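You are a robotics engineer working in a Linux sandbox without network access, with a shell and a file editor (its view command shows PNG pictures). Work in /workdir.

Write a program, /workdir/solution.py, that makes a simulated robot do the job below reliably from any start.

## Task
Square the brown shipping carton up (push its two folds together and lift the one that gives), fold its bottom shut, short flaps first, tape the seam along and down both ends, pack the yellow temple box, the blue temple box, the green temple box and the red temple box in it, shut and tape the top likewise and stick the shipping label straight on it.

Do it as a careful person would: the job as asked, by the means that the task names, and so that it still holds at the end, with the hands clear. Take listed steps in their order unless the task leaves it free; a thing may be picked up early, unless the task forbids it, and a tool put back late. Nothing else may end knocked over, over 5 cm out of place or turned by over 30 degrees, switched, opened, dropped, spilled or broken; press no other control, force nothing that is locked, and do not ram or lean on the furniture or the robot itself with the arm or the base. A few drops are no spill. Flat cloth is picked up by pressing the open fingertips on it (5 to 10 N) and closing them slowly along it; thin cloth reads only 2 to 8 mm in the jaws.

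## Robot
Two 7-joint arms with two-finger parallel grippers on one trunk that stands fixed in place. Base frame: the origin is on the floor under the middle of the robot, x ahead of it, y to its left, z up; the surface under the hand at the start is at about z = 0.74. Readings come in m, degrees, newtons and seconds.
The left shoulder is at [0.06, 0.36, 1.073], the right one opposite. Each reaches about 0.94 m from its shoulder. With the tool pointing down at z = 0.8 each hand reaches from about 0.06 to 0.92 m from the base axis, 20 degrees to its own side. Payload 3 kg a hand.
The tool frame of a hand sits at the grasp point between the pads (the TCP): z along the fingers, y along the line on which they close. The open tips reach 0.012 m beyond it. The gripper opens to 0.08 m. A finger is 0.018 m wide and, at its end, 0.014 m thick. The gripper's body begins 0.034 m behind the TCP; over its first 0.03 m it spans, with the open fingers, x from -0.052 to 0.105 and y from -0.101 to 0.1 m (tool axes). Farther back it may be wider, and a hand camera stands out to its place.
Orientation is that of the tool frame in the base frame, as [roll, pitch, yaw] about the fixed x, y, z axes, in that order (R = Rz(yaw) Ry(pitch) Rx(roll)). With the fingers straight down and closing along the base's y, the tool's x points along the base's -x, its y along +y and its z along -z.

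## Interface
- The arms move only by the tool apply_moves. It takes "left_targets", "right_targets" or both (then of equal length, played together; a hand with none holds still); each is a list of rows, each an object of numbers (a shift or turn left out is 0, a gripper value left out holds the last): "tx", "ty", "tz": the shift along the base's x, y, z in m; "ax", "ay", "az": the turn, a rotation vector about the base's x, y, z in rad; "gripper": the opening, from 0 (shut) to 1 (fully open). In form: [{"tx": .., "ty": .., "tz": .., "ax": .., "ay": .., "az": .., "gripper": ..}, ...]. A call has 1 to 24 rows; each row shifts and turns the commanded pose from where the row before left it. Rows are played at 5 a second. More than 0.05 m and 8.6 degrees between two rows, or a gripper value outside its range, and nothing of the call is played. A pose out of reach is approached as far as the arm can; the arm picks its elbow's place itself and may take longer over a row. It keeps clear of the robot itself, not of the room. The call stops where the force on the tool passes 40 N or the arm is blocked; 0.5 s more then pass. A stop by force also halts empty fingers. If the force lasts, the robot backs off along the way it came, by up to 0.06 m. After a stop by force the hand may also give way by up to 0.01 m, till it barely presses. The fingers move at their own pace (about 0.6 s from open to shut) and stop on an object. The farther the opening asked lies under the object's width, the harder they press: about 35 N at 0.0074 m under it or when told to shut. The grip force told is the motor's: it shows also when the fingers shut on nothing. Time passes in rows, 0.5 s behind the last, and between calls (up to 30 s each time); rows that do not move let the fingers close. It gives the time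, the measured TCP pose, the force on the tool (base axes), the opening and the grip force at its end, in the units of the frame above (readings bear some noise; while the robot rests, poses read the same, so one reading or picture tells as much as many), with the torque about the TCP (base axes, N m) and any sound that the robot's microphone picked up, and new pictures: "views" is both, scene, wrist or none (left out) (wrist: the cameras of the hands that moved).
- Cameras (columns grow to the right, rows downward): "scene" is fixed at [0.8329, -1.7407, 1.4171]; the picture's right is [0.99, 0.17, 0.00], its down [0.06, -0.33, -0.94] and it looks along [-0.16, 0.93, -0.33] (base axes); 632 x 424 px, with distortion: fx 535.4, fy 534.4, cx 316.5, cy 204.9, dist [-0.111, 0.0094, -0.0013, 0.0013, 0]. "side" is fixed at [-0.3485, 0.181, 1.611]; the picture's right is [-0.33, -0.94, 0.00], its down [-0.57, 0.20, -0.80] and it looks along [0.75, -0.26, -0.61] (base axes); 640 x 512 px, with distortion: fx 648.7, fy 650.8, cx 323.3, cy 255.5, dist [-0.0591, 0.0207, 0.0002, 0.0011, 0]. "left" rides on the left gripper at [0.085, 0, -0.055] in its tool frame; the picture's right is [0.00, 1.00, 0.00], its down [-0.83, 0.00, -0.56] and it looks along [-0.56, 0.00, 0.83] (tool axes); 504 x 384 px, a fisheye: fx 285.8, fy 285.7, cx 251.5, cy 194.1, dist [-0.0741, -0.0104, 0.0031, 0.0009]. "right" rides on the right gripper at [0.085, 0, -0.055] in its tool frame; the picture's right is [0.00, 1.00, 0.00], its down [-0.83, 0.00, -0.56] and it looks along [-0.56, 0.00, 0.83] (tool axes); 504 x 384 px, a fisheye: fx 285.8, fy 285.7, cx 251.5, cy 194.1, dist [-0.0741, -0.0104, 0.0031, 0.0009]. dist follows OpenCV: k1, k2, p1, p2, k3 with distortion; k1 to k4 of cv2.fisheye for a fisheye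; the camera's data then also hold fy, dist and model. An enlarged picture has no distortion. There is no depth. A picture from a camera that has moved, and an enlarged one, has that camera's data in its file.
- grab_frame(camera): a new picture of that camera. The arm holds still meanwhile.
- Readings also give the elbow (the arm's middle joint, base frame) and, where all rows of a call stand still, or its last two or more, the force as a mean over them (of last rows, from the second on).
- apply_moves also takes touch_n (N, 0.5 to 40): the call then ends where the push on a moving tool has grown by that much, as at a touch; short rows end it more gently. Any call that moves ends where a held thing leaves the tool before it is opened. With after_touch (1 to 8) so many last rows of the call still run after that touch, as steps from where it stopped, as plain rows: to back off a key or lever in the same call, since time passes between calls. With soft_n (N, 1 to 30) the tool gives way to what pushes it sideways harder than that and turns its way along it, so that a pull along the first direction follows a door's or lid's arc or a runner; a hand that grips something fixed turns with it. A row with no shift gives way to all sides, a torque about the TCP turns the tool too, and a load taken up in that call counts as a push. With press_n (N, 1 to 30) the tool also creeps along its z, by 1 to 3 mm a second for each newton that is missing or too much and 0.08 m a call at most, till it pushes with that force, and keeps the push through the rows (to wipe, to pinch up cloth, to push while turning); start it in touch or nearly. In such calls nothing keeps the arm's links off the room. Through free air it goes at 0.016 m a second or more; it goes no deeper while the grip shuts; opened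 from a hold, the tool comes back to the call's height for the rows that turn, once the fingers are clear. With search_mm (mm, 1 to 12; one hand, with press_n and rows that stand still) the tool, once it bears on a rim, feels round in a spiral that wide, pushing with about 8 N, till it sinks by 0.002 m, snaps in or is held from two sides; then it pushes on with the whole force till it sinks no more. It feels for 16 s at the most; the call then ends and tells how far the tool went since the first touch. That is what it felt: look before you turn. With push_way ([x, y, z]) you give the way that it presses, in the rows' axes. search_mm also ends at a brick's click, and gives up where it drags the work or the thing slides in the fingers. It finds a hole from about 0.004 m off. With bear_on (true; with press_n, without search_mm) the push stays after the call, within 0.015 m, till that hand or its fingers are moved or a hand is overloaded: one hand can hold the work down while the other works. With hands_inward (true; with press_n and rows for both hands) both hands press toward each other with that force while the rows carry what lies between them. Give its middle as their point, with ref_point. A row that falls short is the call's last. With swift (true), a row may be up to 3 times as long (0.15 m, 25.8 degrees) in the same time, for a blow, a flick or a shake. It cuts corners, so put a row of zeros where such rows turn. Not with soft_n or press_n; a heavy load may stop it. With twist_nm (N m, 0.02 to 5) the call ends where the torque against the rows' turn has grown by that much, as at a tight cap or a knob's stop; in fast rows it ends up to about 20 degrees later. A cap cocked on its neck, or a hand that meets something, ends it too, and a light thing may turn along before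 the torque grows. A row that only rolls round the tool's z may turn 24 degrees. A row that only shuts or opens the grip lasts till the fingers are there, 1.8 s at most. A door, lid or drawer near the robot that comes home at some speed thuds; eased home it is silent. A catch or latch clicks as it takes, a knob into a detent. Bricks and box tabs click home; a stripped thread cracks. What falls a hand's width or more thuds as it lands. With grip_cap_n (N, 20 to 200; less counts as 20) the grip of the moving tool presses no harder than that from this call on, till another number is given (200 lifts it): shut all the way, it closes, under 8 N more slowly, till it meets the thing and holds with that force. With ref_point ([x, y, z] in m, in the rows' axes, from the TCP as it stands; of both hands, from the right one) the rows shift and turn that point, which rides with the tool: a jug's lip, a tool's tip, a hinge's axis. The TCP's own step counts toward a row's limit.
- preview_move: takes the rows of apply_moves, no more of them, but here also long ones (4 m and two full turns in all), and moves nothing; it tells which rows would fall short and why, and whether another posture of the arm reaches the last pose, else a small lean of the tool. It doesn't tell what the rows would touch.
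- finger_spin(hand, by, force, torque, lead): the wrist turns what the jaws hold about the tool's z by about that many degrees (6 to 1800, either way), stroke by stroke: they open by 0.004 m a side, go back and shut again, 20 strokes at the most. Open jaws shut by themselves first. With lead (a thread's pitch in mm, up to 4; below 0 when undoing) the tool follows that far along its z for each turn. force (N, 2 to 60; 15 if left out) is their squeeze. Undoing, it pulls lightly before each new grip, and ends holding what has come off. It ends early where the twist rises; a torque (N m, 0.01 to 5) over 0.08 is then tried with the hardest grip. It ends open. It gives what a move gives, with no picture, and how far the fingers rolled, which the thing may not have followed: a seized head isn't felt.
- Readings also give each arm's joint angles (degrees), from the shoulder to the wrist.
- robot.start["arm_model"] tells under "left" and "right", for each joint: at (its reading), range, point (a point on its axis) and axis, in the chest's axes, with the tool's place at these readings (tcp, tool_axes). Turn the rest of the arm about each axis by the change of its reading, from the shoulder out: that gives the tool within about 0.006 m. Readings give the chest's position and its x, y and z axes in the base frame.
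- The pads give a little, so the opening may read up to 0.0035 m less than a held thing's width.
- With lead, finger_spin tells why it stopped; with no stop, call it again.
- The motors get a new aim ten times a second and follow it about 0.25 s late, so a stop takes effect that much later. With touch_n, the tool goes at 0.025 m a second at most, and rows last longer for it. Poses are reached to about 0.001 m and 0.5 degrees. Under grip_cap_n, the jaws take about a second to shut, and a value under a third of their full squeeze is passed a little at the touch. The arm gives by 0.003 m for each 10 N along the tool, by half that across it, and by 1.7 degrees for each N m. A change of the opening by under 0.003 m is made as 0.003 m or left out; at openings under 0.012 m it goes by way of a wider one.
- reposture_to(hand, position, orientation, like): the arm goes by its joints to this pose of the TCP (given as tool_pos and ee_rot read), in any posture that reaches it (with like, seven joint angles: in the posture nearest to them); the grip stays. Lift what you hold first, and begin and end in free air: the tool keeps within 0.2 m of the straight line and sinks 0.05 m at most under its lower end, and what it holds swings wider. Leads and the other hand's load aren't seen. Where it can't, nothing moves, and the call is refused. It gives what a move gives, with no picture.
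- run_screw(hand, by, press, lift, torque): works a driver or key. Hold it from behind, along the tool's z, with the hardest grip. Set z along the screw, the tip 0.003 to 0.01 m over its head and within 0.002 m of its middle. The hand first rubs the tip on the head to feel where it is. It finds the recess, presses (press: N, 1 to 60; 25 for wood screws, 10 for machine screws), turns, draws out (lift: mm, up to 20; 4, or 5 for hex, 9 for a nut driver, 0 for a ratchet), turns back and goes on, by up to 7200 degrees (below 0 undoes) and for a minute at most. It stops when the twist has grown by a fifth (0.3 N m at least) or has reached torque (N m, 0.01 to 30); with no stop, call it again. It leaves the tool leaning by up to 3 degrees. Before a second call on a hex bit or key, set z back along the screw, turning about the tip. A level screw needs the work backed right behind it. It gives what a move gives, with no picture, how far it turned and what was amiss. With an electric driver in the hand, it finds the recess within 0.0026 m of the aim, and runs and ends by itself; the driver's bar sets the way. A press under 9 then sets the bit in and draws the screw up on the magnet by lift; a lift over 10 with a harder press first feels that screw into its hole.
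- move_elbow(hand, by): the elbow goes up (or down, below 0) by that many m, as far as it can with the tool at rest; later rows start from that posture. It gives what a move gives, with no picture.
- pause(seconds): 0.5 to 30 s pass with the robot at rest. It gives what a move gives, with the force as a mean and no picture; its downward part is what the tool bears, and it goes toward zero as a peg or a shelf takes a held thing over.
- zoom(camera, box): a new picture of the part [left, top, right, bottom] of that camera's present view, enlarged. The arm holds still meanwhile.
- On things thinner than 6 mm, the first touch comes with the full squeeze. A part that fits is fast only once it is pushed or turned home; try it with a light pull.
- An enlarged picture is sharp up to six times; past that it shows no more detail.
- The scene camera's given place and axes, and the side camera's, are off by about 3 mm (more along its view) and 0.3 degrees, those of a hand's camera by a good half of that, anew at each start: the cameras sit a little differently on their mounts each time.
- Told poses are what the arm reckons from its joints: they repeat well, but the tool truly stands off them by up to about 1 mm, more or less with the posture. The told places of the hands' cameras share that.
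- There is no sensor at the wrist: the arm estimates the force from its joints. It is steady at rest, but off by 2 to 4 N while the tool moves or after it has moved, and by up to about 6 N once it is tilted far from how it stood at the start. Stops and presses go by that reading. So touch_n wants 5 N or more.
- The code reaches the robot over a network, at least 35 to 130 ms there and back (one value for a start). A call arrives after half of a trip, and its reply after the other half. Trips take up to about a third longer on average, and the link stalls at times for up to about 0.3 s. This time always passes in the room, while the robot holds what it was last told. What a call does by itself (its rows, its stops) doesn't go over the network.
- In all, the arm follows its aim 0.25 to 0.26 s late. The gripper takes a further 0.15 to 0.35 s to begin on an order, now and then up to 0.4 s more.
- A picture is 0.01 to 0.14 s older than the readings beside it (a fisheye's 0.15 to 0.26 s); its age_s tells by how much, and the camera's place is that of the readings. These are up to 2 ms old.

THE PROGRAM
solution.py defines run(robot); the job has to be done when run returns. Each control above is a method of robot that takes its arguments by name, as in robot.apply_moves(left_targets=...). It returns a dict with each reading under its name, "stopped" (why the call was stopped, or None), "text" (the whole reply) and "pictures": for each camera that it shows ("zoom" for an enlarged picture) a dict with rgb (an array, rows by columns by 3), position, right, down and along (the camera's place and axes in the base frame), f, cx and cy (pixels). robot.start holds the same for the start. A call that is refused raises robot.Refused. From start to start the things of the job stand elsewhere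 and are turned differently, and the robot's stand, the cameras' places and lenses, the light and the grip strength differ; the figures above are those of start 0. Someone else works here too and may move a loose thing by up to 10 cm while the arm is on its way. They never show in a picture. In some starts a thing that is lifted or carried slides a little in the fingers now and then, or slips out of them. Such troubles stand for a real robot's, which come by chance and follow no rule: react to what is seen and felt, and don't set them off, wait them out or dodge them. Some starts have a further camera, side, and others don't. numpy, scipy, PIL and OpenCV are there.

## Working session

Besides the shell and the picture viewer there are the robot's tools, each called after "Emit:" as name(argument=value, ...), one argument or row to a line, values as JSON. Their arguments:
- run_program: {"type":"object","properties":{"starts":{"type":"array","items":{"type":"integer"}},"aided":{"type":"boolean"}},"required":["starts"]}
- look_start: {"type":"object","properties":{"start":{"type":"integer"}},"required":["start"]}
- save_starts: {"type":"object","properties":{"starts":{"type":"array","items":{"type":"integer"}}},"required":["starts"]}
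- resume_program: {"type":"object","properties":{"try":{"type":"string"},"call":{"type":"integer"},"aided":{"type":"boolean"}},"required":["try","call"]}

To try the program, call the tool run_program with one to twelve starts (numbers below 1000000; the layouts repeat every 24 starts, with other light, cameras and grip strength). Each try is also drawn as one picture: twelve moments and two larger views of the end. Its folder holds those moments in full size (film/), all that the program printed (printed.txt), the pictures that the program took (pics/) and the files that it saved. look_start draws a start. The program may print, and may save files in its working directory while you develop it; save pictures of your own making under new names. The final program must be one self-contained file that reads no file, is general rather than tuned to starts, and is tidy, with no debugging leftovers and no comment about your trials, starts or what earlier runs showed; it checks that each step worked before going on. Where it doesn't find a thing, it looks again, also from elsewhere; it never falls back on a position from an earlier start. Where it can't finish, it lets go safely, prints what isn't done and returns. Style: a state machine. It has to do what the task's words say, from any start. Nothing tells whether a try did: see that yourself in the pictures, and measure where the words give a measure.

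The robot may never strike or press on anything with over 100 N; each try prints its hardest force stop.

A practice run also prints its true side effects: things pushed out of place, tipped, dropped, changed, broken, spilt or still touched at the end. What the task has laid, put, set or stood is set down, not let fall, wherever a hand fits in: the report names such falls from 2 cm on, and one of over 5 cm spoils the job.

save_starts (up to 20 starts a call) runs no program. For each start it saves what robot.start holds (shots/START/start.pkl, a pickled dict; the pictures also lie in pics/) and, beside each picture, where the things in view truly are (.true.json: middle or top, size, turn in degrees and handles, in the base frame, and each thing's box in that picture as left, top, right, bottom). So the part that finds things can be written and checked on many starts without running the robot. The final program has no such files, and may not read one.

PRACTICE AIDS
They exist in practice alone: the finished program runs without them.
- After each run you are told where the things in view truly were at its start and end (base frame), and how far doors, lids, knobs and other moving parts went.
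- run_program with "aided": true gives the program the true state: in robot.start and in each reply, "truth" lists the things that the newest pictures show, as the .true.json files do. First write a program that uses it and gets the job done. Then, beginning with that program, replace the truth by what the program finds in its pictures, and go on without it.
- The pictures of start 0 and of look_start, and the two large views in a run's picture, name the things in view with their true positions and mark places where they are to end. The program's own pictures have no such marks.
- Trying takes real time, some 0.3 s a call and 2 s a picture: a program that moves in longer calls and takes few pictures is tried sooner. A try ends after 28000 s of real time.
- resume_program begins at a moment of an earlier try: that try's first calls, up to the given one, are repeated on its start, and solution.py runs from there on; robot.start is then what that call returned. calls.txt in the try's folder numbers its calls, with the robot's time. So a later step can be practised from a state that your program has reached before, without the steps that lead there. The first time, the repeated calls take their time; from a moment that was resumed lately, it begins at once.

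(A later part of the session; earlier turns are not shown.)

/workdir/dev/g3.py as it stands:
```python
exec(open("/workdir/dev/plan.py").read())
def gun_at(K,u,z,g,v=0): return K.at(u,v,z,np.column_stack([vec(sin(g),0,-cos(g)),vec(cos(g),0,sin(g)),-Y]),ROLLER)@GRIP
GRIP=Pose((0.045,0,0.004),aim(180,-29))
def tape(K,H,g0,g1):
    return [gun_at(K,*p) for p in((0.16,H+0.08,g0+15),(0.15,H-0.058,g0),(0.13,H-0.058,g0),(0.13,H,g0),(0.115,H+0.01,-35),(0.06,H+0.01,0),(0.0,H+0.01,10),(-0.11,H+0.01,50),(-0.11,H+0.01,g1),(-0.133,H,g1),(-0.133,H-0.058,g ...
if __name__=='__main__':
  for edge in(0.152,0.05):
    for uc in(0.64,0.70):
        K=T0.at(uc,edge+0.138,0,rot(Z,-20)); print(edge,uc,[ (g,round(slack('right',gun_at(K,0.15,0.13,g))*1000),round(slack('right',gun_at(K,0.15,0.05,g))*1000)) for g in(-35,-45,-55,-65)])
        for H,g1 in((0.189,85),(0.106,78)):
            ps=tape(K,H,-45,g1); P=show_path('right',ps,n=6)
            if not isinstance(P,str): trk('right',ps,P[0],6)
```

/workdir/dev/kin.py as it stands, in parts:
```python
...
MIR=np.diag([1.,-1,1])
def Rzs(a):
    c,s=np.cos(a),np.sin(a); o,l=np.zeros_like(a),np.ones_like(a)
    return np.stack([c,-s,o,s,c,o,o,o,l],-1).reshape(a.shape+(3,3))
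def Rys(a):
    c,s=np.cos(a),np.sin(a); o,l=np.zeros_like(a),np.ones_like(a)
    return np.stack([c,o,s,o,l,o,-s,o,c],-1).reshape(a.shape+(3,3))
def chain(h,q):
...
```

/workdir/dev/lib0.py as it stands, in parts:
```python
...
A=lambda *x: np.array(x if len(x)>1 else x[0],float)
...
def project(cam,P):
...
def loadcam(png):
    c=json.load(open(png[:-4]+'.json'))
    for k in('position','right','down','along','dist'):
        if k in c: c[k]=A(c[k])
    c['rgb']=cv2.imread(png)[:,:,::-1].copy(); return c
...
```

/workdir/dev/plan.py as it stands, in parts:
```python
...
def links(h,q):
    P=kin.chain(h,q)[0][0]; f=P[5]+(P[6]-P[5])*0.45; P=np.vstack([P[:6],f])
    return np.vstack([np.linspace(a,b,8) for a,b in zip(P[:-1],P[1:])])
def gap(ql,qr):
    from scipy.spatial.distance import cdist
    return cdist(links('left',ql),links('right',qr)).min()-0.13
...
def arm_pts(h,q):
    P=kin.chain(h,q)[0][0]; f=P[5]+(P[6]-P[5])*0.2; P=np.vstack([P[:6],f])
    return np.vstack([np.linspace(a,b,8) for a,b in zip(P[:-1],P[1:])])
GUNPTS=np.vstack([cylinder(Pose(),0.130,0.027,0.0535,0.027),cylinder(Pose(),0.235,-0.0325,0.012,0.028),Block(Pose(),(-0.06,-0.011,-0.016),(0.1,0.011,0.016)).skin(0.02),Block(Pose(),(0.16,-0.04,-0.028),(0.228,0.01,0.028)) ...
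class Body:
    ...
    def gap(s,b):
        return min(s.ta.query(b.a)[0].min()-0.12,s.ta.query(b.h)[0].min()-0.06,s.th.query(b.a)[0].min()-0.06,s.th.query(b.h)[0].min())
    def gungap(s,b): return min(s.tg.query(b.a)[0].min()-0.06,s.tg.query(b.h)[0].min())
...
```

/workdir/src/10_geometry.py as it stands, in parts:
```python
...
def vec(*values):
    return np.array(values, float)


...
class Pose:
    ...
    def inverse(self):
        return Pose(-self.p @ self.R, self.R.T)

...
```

View /tmp/m.jpg

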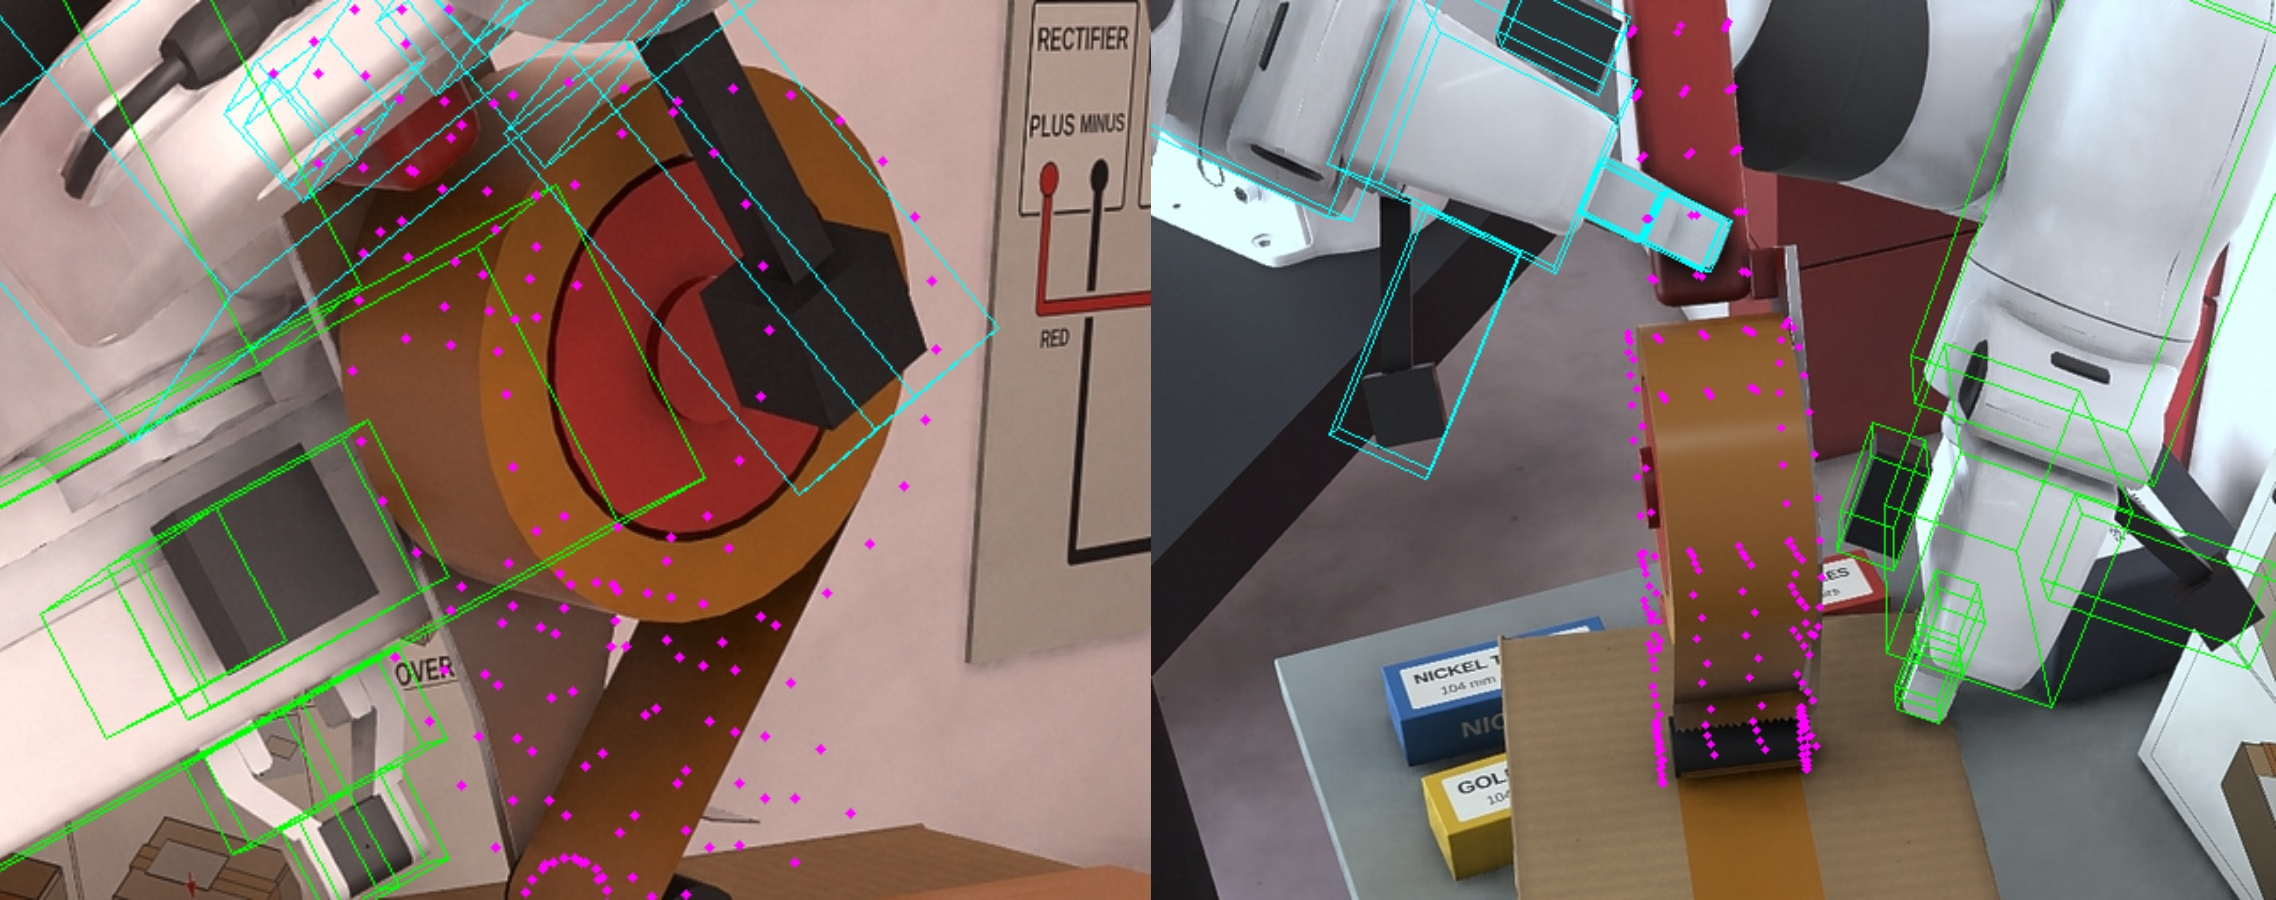

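```bash
cd /workdir; cat dev/kin.py
```

```text
from lib0 import *
LO=A(-164,-99,-164,6,-164,-33,-209); HI=A(164,99,164,174,164,179,119)
SH={'right':A(0.06,-0.36,1.073),'left':A(0.06,0.36,1.073)}
MIR=np.diag([1.,-1,1])
def Rzs(a):
    c,s=np.cos(a),np.sin(a); o,l=np.zeros_like(a),np.ones_like(a)
    return np.stack([c,-s,o,s,c,o,o,o,l],-1).reshape(a.shape+(3,3))
def Rys(a):
    c,s=np.cos(a),np.sin(a); o,l=np.zeros_like(a),np.ones_like(a)
    return np.stack([c,o,s,o,l,o,-s,o,c],-1).reshape(a.shape+(3,3))
def chain(h,q):
    "points: shoulder, upper, elbow, fore, wrist, o7, tcp; R"
    q=np.radians(np.atleast_2d(A(q))); R=Rzs(q[:,0])@Rys(q[:,1]); P=[np.zeros((len(q),3))]
    P.append(R@A(0,0,.316)); R=R@Rzs(q[:,2]); P.append(P[-1]+R@A(.0825,0,0)); R=R@Rys(q[:,3])
    P.append(P[-1]+R@A(-.0825,0,0.08)); P.append(P[-1]+R@A(0,0,.304)); R=R@Rzs(q[:,4])@Rys(q[:,5])
    P.append(P[-1]+R@A(-.088,0,0)); R=R@Rzs(q[:,6]); P.append(P[-1]+R@A(0,0,.207))
    P=np.stack(P,1)
    if h=='left': P=P@MIR; R=MIR@R@MIR
    return P+SH[h],R
def iks(h,p,R,n=330,flip=False):
    "all postures (degrees) within the joint ranges"
    d=A(p)-SH[h]
    if h=='left': d=MIR@d; R=MIR@R@MIR
    q7=np.radians(np.linspace(LO[6],HI[6],n)); R6=R@Rzs(-q7)
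    W=d-0.207*R[:,2]+0.088*R6[:,:,0]
    a,b=np.hypot(.0825,.316),np.hypot(.0825,.384)
    c=((W**2).sum(1)-a*a-b*b)/(2*a*b); ok=np.abs(c)<1
    q4=np.arccos(np.clip(c,-1,1))+np.arctan2(.0825,.316)+np.arctan2(.0825,.384)
    w4=Rys(-q4)@A(.0825,0,.316)+A(-.0825,0,.384)
    e=np.einsum('nji,nj->ni',R6,W); r=np.hypot(e[:,0],e[:,2]); ok&=np.abs(w4[:,2])<r
    out=[]
    for s in(1,-1):
        q6=-np.arctan2(e[:,0],e[:,2])+s*np.arccos(np.clip(w4[:,2]/r,-1,1))
        q5=np.arctan2(-e[:,1]*np.sign(w4[:,0]),(e[:,0]*np.cos(q6)+e[:,2]*np.sin(q6))*np.sign(w4[:,0]))
        R3=R6@Rys(-q6)@Rzs(-q5)@Rys(-q4)
        q2=np.arccos(np.clip(R3[:,2,2],-1,1)); q1=np.arctan2(R3[:,1,2],R3[:,0,2]); q3=np.arctan2(R3[:,2,1],-R3[:,2,0])
        for f in(0,1):
            Q=np.column_stack([q1+f*np.pi,q2*(1-2*f),q3+f*np.pi,q4,q5,q6,q7])
            Q[:,:6]=(Q[:,:6]+np.pi)%(2*np.pi)-np.pi
            Q=np.degrees(Q[ok]); out.append(Q[((Q>LO)&(Q<HI)).all(1)])
    return np.vstack(out)
def margin(Q):
    m=np.minimum(Q-LO,HI-Q); m[...,3]=np.minimum(m[...,3],Q[...,3]-45); return m.min(-1)
def dense(W,step=0.03,ang=6):
    out=[W[0]]
    for (p,R),(q,S) in zip(W[:-1],W[1:]):
        rv=Rot.from_matrix(S@R.T).as_rotvec(); k=int(max(1,np.ceil(np.linalg.norm(q-p)/step),np.ceil(np.degrees(np.linalg.norm(rv))/ang)))
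        out+=[(p+(q-p)*i/k,Rot.from_rotvec(rv*i/k).as_matrix()@R) for i in range(1,k+1)]
    return out
def best_path(h,W,jump=18,q0=None,score=None):
    "max-min joint margin along a path"
    D=dense(W); back=[]; QS=[]
    for k,(p,R) in enumerate(D):
        Q=iks(h,p,R); Q=Q[np.abs(Q[:,0])<110]
        if k==0 and q0 is not None and len(Q): Q=Q[[np.abs(Q-q0).sum(1).argmin()]]
        if not len(Q): return -1,f'unreachable {k}/{len(D)}'
        m=margin(Q) if score is None else score(Q,k/len(D))
        if k==0: v=m; c=np.zeros(len(Q))
        else:
            d=np.abs(Q[:,None]-QS[-1][None]).max(2)
            t=np.where(d<jump,np.minimum(v[None],m[:,None]),-99); cc=c[None]+d**2*1e-4
            i=(t-cc).argmax(1); r=np.arange(len(Q)); v=t[r,i]; c=cc[r,i]; back.append(i)
            if v.max()<-90: return -1,f'broken {k}/{len(D)}'
        QS.append(Q)
    i=(v-c).argmax(); m=v[i]; P=[QS[-1][i]]
    for k in range(len(D)-2,-1,-1): i=back[k][i]; P.append(QS[k][i])
    return m,A(P[::-1])
def track(h,W,q0):
    "nearest-posture tracking, like a local controller"
    q=A(q0); P=[]
    for p,R in dense(W,0.015,3):
        Q=iks(h,p,R,n=660)
        if not len(Q): return -1,A(P)
        d=((Q-q)**2).sum(1); i=d.argmin()
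        if P and d[i]>35**2: return -2,A(P)
        q=Q[i]; P.append(q)
    return margin(A(P)).min(),A(P)
def fq(q): return '['+' '.join(f'{x:.0f}' for x in q)+']'
```

```bash
cd /workdir; cat >> dev/kin.py <<'EOF'
def wrist_axes(h,q):
    "wrist centre, forearm direction, joint-6 axis (as in the unmirrored right arm)"
    P=chain(h,q)[0][0]; q=np.radians(np.atleast_2d(A(q))); R=(Rzs(q[:,0])@Rys(q[:,1])@Rzs(q[:,2])@Rys(q[:,3])@Rzs(q[:,4]))[0]
    if h=='left': R=MIR@R@MIR
    return P[4],R[:,2],R[:,1]
EOF
cat > dev/ov2.py <<'EOF'
exec(open('/workdir/dev/plan.py').read())
import lib0
ql=vec(-0,59,53,74,-18,53,-122); qr=vec(-82,46,110,143,-128,41,64)
out=[]
for n in('155_side','158_scene'):
    cam=lib0.loadcam(f'runs/048_start3/pics/{n}.png'); im=cv2.resize(cv2.imread(f'runs/048_start3/pics/{n}.png'),None,fx=1.6,fy=1.6)
    for h,q in(('left',ql),('right',qr)):
        w,z,y=kin.wrist_axes(h,q)
        for p in lib0.project(cam,arm_pts(h,q)): cv2.circle(im,tuple(map(int,p*1.6)),2,(255,0,255),-1)
        for s,c in((1,(0,255,0)),(-1,(0,0,255))):
            for p in lib0.project(cam,[w+s*y*t for t in np.arange(0,0.131,0.026)]): cv2.circle(im,tuple(map(int,p*1.6)),3,c,-1)
    out.append(im[:600])
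cv2.imwrite('/tmp/m.jpg',np.hstack(out))
EOF
python3 dev/ov2.py
```

```text
(no output)
```

View /tmp/m.jpg

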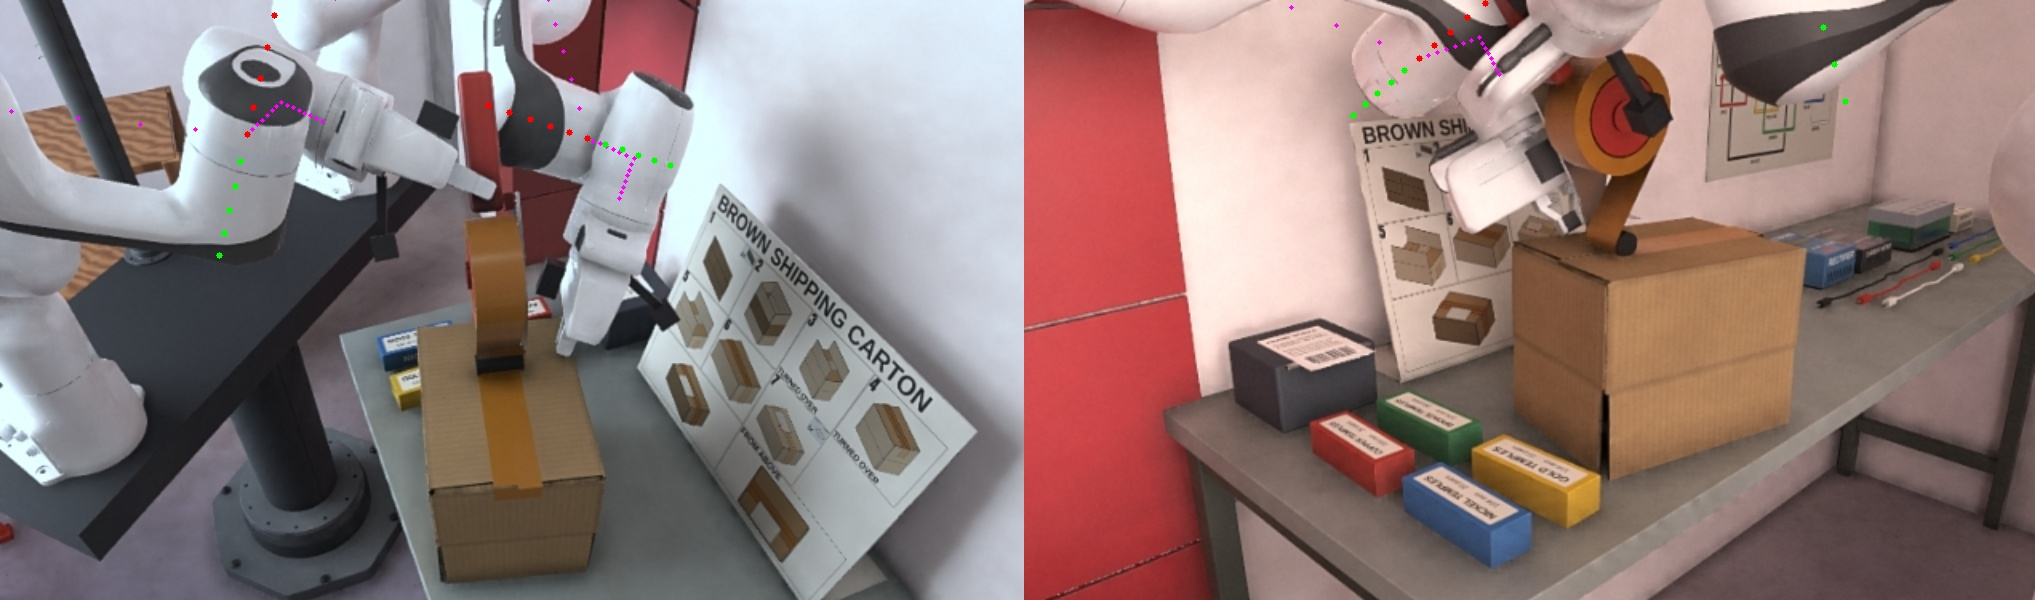

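```bash
cd /workdir; python3 - <<'EOF'
s=open('dev/plan.py').read()
s=s.replace("""    return np.vstack([np.linspace(a,b,8) for a,b in zip(P[:-1],P[1:])])
GUNPTS""","""    w,z,y=kin.wrist_axes(h,q); y=y*(1 if h=='right' else -1)
    return np.vstack([np.linspace(a,b,8) for a,b in zip(P[:-1],P[1:])]+[[w+y*0.035,w+y*0.07,w+y*0.06-z*0.06,w+y*0.05-z*0.12,w+y*0.04-z*0.18]])
GUNPTS""")
open('dev/plan.py','w').write(s)
EOF
cat > dev/g8.py <<'EOF'
exec(open("/workdir/dev/g7.py").read().split("if __name__")[0])
if __name__=='__main__':
    ql=vec(-0,59,53,74,-18,53,-122); G=GRIP.inverse()(GUNPTS)
    for qr in (vec(-82,46,110,143,-128,41,64),vec(-80,44,112,144,-129,45,66)):
        R=Body('right',qr,0.022,G); B=Body('left',ql,0); print(R.gap(B),R.gungap(B))
    for o in Pool(2).map(case,[(ky,g,m,0.60) for ky in(-15,-5) for g,m in((70,'all'),(88,'end'))]): print(o,end='')
EOF
nproc; time python3 dev/g8.py
```

```text
2Traceback (most recent call last):
  File "/workdir/dev/g8.py", line 1, in <module>
    exec(open("/workdir/dev/g7.py").read().split("if __name__")[0])
    ~~~~^^^^^^^^^^^^^^^^^^^^^^^^^^^^^^^^^^^^^^^^^^^^^^^^^^^^^^^^^^^
  File "<string>", line 1
    exec(open("/workdir/dev/g3.py").read().split("
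                                                 ^
SyntaxError: unterminated string literal (detected at line 1)

real	0m0.069s
user	0m0.047s
sys	0m0.020s
```

```bash
cd /workdir; sed -i '1s/.*/exec(open("\/workdir\/dev\/g7.py").read().rsplit("if __name__",1)[0])/' dev/g8.py; time python3 dev/g8.py
```

```text
0.02569479362560323 0.004530002781560752
0.01667775641571241 -0.006789591889096065
(-15, 70, 'all', 0.6) 4 [ -0.068   0.069 -68.777  33.777  13.033 -57.925]
     e0.15 H0.189 m22 [ 5. 23. 27. 10. 26.  7.] [0 71 64 59 -25 74 -99]
     e0.15 H0.106 m18 [ 4. 22.  3. 10. 26.  7.] [2 76 59 59 -26 68 -102]
     e0.05 H0.189 m13 [ 8. 23.  6.  5. 26.  7.] [9 73 65 56 -28 71 -92]
     e0.05 H0.106 m6 [ 6. 23.  3.  5. 26.  7.] [11 79 61 56 -28 65 -95]
(-15, 88, 'end', 0.6) 23 [ -0.053   0.074 -49.977  29.462  70.34  -14.406]
     e0.15 H0.189 m22 [43. 30. 50. 32. 25. 22.] [21 49 19 70 17 57 -156]
     e0.15 H0.106 m17 [26. 24. 26. 31. 25. 22.] [22 56 19 70 17 50 -160]
     e0.05 H0.189 m13 [49. 30. 50. 23. 25. 22.] [29 52 20 66 15 54 -148]
     e0.05 H0.106 m5 [27. 22. 26. 22. 25. 22.] [32 59 16 65 19 48 -153]
(-5, 70, 'all', 0.6) 17 [ -0.057   0.066 -75.461  36.871   8.226 -42.273]
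     e0.15 H0.189 m18 [19. 25. 39. 23. 26. 18.] [3 61 49 67 -5 65 -99]
     e0.15 H0.106 m5 [16. 25. 16. 23. 26. 18.] [5 68 46 66 -6 60 -102]
     e0.05 H0.189 m1 [25. 25. 31. 17. 26. 18.] [12 63 49 64 -6 62 -92]
     e0.05 H0.106 m0 [22. 25. 16. 16. 26. 18.] [14 70 46 63 -7 56 -95]
(-5, 88, 'end', 0.6) 31 [ -0.045   0.078 -55.917  24.964  57.839  10.179]
     e0.15 H0.189 m16 [57. 32. 56. 42. 30. 30.] [44 46 -13 73 39 59 -148]
     e0.15 H0.106 m4 [33. 31. 33. 42. 30. 30.] [46 54 -15 72 45 54 -153]
     e0.05 H0.189 m1 [62. 32. 56. 30. 30. 30.] [52 49 -13 68 39 57 -140]
     e0.05 H0.106 m0 [40. 31. 33. 30. 30. 30.] [50 56 -11 68 40 51 -143]
real	0m47.935s
user	1m29.651s
sys	0m0.174s
```

```bash
cd /workdir; for r in 042 044 045 046 047; do echo == $r; grep -h "\]2 \|\]5 \|\]10 \|inhand\|\]-\?[0-9]* M" runs/${r}_start3/printed.txt | cut -c1-170 | head -14; done
```

```text
== 042
== 044
  86 inhand d[-1 0 0] piv-3.4 s0.60 w22.0 grip22 err h[-1 0 -3] c[-2 -0 1]
== 045
91 [140 134] 2 F [22 6 -49] M [-14 6 -11] w22.0 
94 [100 197] 10 F [11 6 33] M [-22 -18 -25] w22.0 
95 [90 197] 13 F [14 14 35] M [-14 -16 -31] w22.0 
96 [80 197] 15 F [18 6 23] M [1 -26 -18] w22.0 
101 [80 195] 15 F [7 -3 82] M [-10 -28 -20] w22.0 
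102 [80 193] 15 F [-1 -2 131] M [1 -39 -23] w22.0 
103 [70 193] 15 F [13 0 110] M [3 -77 -34] w22.4 
104 [60 193] 18 F [25 14 81] M [0 -77 -14] w22.5 
105 [50 193] 20 F [32 30 85] M [-21 -85 -8] w22.5 
== 046
91 [142 134] 10 F [12 5 -42] M [-20 8 -23] w22.0  px[0.0 0.0] h[8 0 -4] c[7 -0 1] y-94.0 cart[-0 6] 3.5
93 [138 134] 10 F [8 17 -35] M [-21 14 -20] w22.0  px[0.0 0.0] h[7 -0 -4] c[7 -0 1] y-94.0 cart[-0 6] 3.5
95 [136 134] 10 F [12 24 -36] M [-28 13 -25] w22.0  px[0.0 0.0] h[8 0 -4] c[8 -1 2] y-94.0 cart[-0 6] 3.5
97 [134 134] 10 F [14 17 -42] M [-14 7 -13] w22.0  px[0.0 0.0] h[7 0 -4] c[7 -1 1] y-94.0 cart[-0 6] 3.5
99 [132 134] 10 F [27 27 -55] M [-12 -21 -15] w22.0  px[0.0 0.0] h[7 -0 -4] c[7 -1 1] y-92.0 cart[-0 6] 3.5
101 [130 134] 10 F [37 31 -49] M [-17 -34 -8] w22.0  px[-0.8 0.2] h[8 -0 -4] c[7 -1 1] y-91.0 cart[-0 6] 3.5
103 [130 159] 10 F [40 15 -50] M [-21 -34 -25] w22.0  px[-1.0 0.2] h[8 -0 -5] c[8 -0 1] y-91.0 cart[-0 6] 3.5
105 [130 187] 10 F [43 3 -50] M [-17 -45 -16] w22.0  px[-1.2 0.2] h[7 -0 -4] c[7 -1 1] y-91.0 cart[-0 6] 3.5
109 [129 193] 10 F [30 11 -55] M [-8 -39 -31] w22.0  px[-1.2 0.2] h[8 0 -4] c[7 -0 1] y-92.0 cart[-0 6] 3.5
111 [126 196] 10 F [26 10 -53] M [6 -56 -37] w22.0  px[-1.5 0.5] h[8 -0 -4] c[7 -0 1] y-91.0 cart[-0 6] 3.5
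113 [124 197] 10 F [39 6 -33] M [-1 -63 -28] w22.0  px[-2.5 0.8] h[9 0 -4] c[7 0 1] y-90.0 cart[-0 6] 3.5
115 [110 197] 10 F [49 8 1] M [9 -91 -5] w23.0  px[-20.0 5.0] h[8 -2 -4] c[7 2 1] y-83.0 cart[-0 6] 3.5
117 [90 197] 15 F [35 8 21] M [-11 -90 -15] w24.4  px[-20.0 5.2] h[9 -5 -4] c[6 6 1] y-78.0 cart[-0 6] 3.5
119 [70 197] 20 F [3 -1 28] M [-2 -65 -25] w25.3  px[-20.0 -10.8] h[10 -6 -6] c[5 8 2] y-77.0 cart[-0 6] 3.5
== 047
  92 inhand d[1 0 0] piv-2.6 s0.61 w22.0 grip22 err h[-1 0 -2] c[-1 -1 1]
```

```bash
cd /workdir; cp solution.py /tmp/sol_dev.py; cat > solution.py <<'EOF'
def run(robot):
    r = robot.apply_moves(left_targets=[{"gripper": 0}], right_targets=[{"gripper": 0}])
    r = robot.pause(seconds=1)
    print("G", r["left_gripper_force"], r["right_gripper_force"], list(robot.start["pictures"]))
EOF
```

```text
(no output)
```

Emit:
run_program(
  starts=[0,1,2,4,5,6,7,8,9,10,11,12],
)

```text
start 0: the program ran to its end; ended at 3 s after 2 calls; force stops 0; side effects: none; picture: runs/049_start0/film.png
truly, at the start (base frame, m): brown shipping carton middle [0.6, -0.251, 0.742], turned -34.0 degrees; yellow temple box middle [0.392, -0.104, 0.757], turned 36.0 degrees; brown shipping carton inside top [0.575, -0.288, 0.828], turned -34.0 degrees; blue temple box middle [0.375, -0.014, 0.757], turned 54.0 degrees; green temple box middle [0.531, -0.035, 0.757], turned 52.0 degrees; red temple box middle [0.486, 0.065, 0.757], turned -86.0 degrees; shipping label middle [0.595, 0.126, 0.815], turned -38.0 degrees; brown shipping carton left bottom flap middle [0.52, -0.306, 0.749], turned to 0.0 degrees (shut 90.0, open 0.0); label feeder middle [0.611, 0.146, 0.777], turned -38.0 degrees; brown shipping carton front bottom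 flap middle [0.547, -0.329, 0.742], turned to 0.0 degrees (shut 90.0, open 0.0); brown shipping carton left wall middle [0.57, -0.231, 0.749], turned to 2.0 degrees (shut 90.0, open 0.0); brown shipping carton left top flap middle [0.621, -0.157, 0.749], turned to 0.0 degrees (shut 90.0, open 0.0); brown shipping carton back bottom flap middle [0.688, -0.424, 0.752], turned to 0.0 degrees (shut 90.0, open 0.0); brown shipping carton front top flap middle [0.652, -0.173, 0.742], turned to 0.0 degrees (shut 90.0, open 0.0); brown shipping carton back wall middle [0.741, -0.346, 0.752], turned to 178.0 degrees (shut 90.0, open 0.0); brown shipping carton right bottom flap middle [0.72, -0.44, 0.745], turned to -0.0 degrees (shut 90.0, open 0.0)
truly, at the end (base frame, m): brown shipping carton middle [0.6, -0.251, 0.742], turned -34.0 degrees; yellow temple box middle [0.392, -0.104, 0.757], turned 36.0 degrees; brown shipping carton inside top [0.575, -0.288, 0.828], turned -34.0 degrees; blue temple box middle [0.375, -0.014, 0.757], turned 54.0 degrees; green temple box middle [0.531, -0.035, 0.757], turned 52.0 degrees; red temple box middle [0.486, 0.065, 0.757], turned -86.0 degrees; shipping label middle [0.595, 0.126, 0.815], turned -38.0 degrees; brown shipping carton left bottom flap middle [0.52, -0.306, 0.749], turned to 0.0 degrees (shut 90.0, open 0.0); label feeder middle [0.611, 0.146, 0.777], turned -38.0 degrees; brown shipping carton front bottom flap middle [0.547, -0.329, 0.742], turned to 0.0 degrees (shut 90.0, open 0.0); brown shipping carton left wall middle [0.57, -0.231, 0.749], turned to 2.0 degrees (shut 90.0, open 0.0); brown shipping carton left top flap middle [0.621, -0.157, 0.749], turned to 0.0 degrees (shut 90.0, open 0.0); brown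 shipping carton back bottom flap middle [0.688, -0.424, 0.752], turned to 0.0 degrees (shut 90.0, open 0.0); brown shipping carton front top flap middle [0.652, -0.173, 0.742], turned to 0.0 degrees (shut 90.0, open 0.0); brown shipping carton back wall middle [0.741, -0.346, 0.752], turned to 178.0 degrees (shut 90.0, open 0.0); brown shipping carton right bottom flap middle [0.72, -0.44, 0.745], turned to -0.0 degrees (shut 90.0, open 0.0)
truly, parts that move: brown shipping carton left bottom flap turns from 90 (shut) to 0 (open) degrees: 0 at the start, 0 to 0 on the way, 0 at the end; brown shipping carton front bottom flap turns from 90 (shut) to 0 (open) degrees: 0 at the start, 0 to 0 on the way, 0 at the end; brown shipping carton left wall turns from 90 (shut) to 0 (open) degrees: 2 at the start, 2 to 2 on the way, 2 at the end; brown shipping carton left top flap turns from 90 (shut) to 0 (open) degrees: 0 at the start, 0 to 0 on the way, 0 at the end; brown shipping carton back bottom flap turns from 90 (shut) to 0 (open) degrees: 0 at the start, 0 to 0 on the way, 0 at the end; brown shipping carton front top flap turns from 90 (shut) to 0 (open) degrees: 0 at the start, 0 to 0 on the way, 0 at the end; brown shipping carton back wall turns from 90 (shut) to 0 (open) degrees: 178 at the start, 178 to 178 on the way, 178 at the end; brown shipping carton right bottom flap turns from 90 (shut) to 0 (open) degrees: -0 at the start, -0 to -0 on the way, -0 at the end
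G 26.4 27.3 ['scene', 'right', 'left', 'side']

start 1: the program ran to its end; ended at 3 s after 2 calls; force stops 0; side effects: none; picture: runs/049_start1/film.png
truly, at the start (base frame, m): brown shipping carton middle [0.662, -0.24, 0.742], turned -54.0 degrees; yellow temple box middle [0.437, -0.193, 0.757], turned 55.0 degrees; brown shipping carton inside top [0.626, -0.266, 0.828], turned -54.0 degrees; blue temple box middle [0.346, -0.128, 0.757], turned 177.0 degrees; green temple box middle [0.534, -0.054, 0.757], turned -9.0 degrees; red temple box middle [0.437, -0.006, 0.757], turned 48.0 degrees; shipping label middle [0.621, 0.03, 0.815], turned -55.0 degrees; label feeder middle [0.642, 0.045, 0.777], turned -55.0 degrees; brown shipping carton front bottom flap middle [0.586, -0.295, 0.742], turned to 0.0 degrees (shut 90.0, open 0.0); brown shipping carton left bottom flap middle [0.569, -0.264, 0.749], turned to 0.0 degrees (shut 90.0, open 0.0); brown shipping carton back bottom flap middle [0.686, -0.432, 0.752], turned to 0.0 degrees (shut 90.0, open 0.0); brown shipping carton right bottom flap middle [0.71, -0.459, 0.745], turned to -0.0 degrees (shut 90.0, open 0.0); brown shipping carton left wall middle [0.642, -0.211, 0.749], turned to 2.0 degrees (shut 90.0, open 0.0); brown shipping carton back wall middle [0.762, -0.377, 0.752], turned to 178.0 degrees (shut 90.0, open 0.0); brown shipping carton right wall middle [0.783, -0.406, 0.745], turned to 2.0 degrees (shut 90.0, open 0.0); brown shipping carton left top flap middle [0.714, -0.159, 0.749], turned to 0.0 degrees (shut 90.0, open 0.0)
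truly, at the end (base frame, m): brown shipping carton middle [0.662, -0.24, 0.742], turned -54.0 degrees; yellow temple box middle [0.437, -0.193, 0.757], turned 55.0 degrees; brown shipping carton inside top [0.626, -0.266, 0.828], turned -54.0 degrees; blue temple box middle [0.346, -0.128, 0.757], turned 177.0 degrees; green temple box middle [0.534, -0.054, 0.757], turned -9.0 degrees; red temple box middle [0.437, -0.006, 0.757], turned 48.0 degrees; shipping label middle [0.621, 0.03, 0.815], turned -55.0 degrees; label feeder middle [0.642, 0.045, 0.777], turned -55.0 degrees; brown shipping carton front bottom flap middle [0.586, -0.295, 0.742], turned to 0.0 degrees (shut 90.0, open 0.0); brown shipping carton left bottom flap middle [0.569, -0.264, 0.749], turned to 0.0 degrees (shut 90.0, open 0.0); brown shipping carton back bottom flap middle [0.686, -0.432, 0.752], turned to 0.0 degrees (shut 90.0, open 0.0); brown shipping carton right bottom flap middle [0.71, -0.459, 0.745], turned to -0.0 degrees (shut 90.0, open 0.0); brown shipping carton left wall middle [0.642, -0.211, 0.749], turned to 2.0 degrees (shut 90.0, open 0.0); brown shipping carton back wall middle [0.762, -0.377, 0.752], turned to 178.0 degrees (shut 90.0, open 0.0); brown shipping carton right wall middle [0.783, -0.406, 0.745], turned to 2.0 degrees (shut 90.0, open 0.0); brown shipping carton left top flap middle [0.714, -0.159, 0.749], turned to 0.0 degrees (shut 90.0, open 0.0)
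truly, parts that move: brown shipping carton front bottom flap turns from 90 (shut) to 0 (open) degrees: 0 at the start, 0 to 0 on the way, 0 at the end; brown shipping carton left bottom flap turns from 90 (shut) to 0 (open) degrees: 0 at the start, 0 to 0 on the way, 0 at the end; brown shipping carton back bottom flap turns from 90 (shut) to 0 (open) degrees: 0 at the start, 0 to 0 on the way, 0 at the end; brown shipping carton right bottom flap turns from 90 (shut) to 0 (open) degrees: -0 at the start, -0 to -0 on the way, -0 at the end; brown shipping carton left wall turns from 90 (shut) to 0 (open) degrees: 2 at the start, 2 to 2 on the way, 2 at the end; brown shipping carton back wall turns from 90 (shut) to 0 (open) degrees: 178 at the start, 178 to 178 on the way, 178 at the end; brown shipping carton right wall turns from 90 (shut) to 0 (open) degrees: 2 at the start, 2 to 2 on the way, 2 at the end; brown shipping carton left top flap turns from 90 (shut) to 0 (open) degrees: 0 at the start, 0 to 0 on the way, 0 at the end
G 26.6 26.6 ['scene', 'right', 'left', 'side']

start 2: the program ran to its end; ended at 3 s after 2 calls; force stops 0; side effects: none; picture: runs/049_start2/film.png
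truly, at the start (base frame, m): brown shipping carton middle [0.645, -0.168, 0.742], turned -45.0 degrees; yellow temple box middle [0.473, -0.083, 0.757], turned -141.0 degrees; brown shipping carton inside top [0.613, -0.2, 0.828], turned -45.0 degrees; blue temple box middle [0.378, -0.023, 0.757], turned -103.0 degrees; green temple box middle [0.564, 0.012, 0.757], turned 46.0 degrees; red temple box middle [0.538, 0.08, 0.757], turned -135.0 degrees; shipping label middle [0.634, 0.139, 0.815], turned -45.0 degrees; label feeder middle [0.653, 0.158, 0.777], turned -45.0 degrees; brown shipping carton left bottom flap middle [0.556, -0.207, 0.749], turned to 0.0 degrees (shut 90.0, open 0.0); brown shipping carton front bottom flap middle [0.578, -0.235, 0.742], turned to 0.0 degrees (shut 90.0, open 0.0); brown shipping carton left wall middle [0.62, -0.144, 0.749], turned to 2.0 degrees (shut 90.0, open 0.0); brown shipping carton left top flap middle [0.684, -0.08, 0.749], turned to 0.0 degrees (shut 90.0, open 0.0); brown shipping carton back bottom flap middle [0.699, -0.355, 0.752], turned to 0.0 degrees (shut 90.0, open 0.0); brown shipping carton front top flap middle [0.711, -0.102, 0.742], turned to 0.0 degrees (shut 90.0, open 0.0); brown shipping carton right bottom flap middle [0.726, -0.377, 0.745], turned to -0.0 degrees (shut 90.0, open 0.0); brown shipping carton back wall middle [0.765, -0.289, 0.752], turned to 178.0 degrees (shut 90.0, open 0.0)
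truly, at the end (base frame, m): brown shipping carton middle [0.645, -0.168, 0.742], turned -45.0 degrees; yellow temple box middle [0.473, -0.083, 0.757], turned -141.0 degrees; brown shipping carton inside top [0.613, -0.2, 0.828], turned -45.0 degrees; blue temple box middle [0.378, -0.023, 0.757], turned -103.0 degrees; green temple box middle [0.564, 0.012, 0.757], turned 46.0 degrees; red temple box middle [0.538, 0.08, 0.757], turned -135.0 degrees; shipping label middle [0.634, 0.139, 0.815], turned -45.0 degrees; label feeder middle [0.653, 0.158, 0.777], turned -45.0 degrees; brown shipping carton left bottom flap middle [0.556, -0.207, 0.749], turned to 0.0 degrees (shut 90.0, open 0.0); brown shipping carton front bottom flap middle [0.578, -0.235, 0.742], turned to 0.0 degrees (shut 90.0, open 0.0); brown shipping carton left wall middle [0.62, -0.144, 0.749], turned to 2.0 degrees (shut 90.0, open 0.0); brown shipping carton left top flap middle [0.684, -0.08, 0.749], turned to 0.0 degrees (shut 90.0, open 0.0); brown shipping carton back bottom flap middle [0.699, -0.355, 0.752], turned to 0.0 degrees (shut 90.0, open 0.0); brown shipping carton front top flap middle [0.711, -0.102, 0.742], turned to 0.0 degrees (shut 90.0, open 0.0); brown shipping carton right bottom flap middle [0.726, -0.377, 0.745], turned to -0.0 degrees (shut 90.0, open 0.0); brown shipping carton back wall middle [0.765, -0.289, 0.752], turned to 178.0 degrees (shut 90.0, open 0.0)
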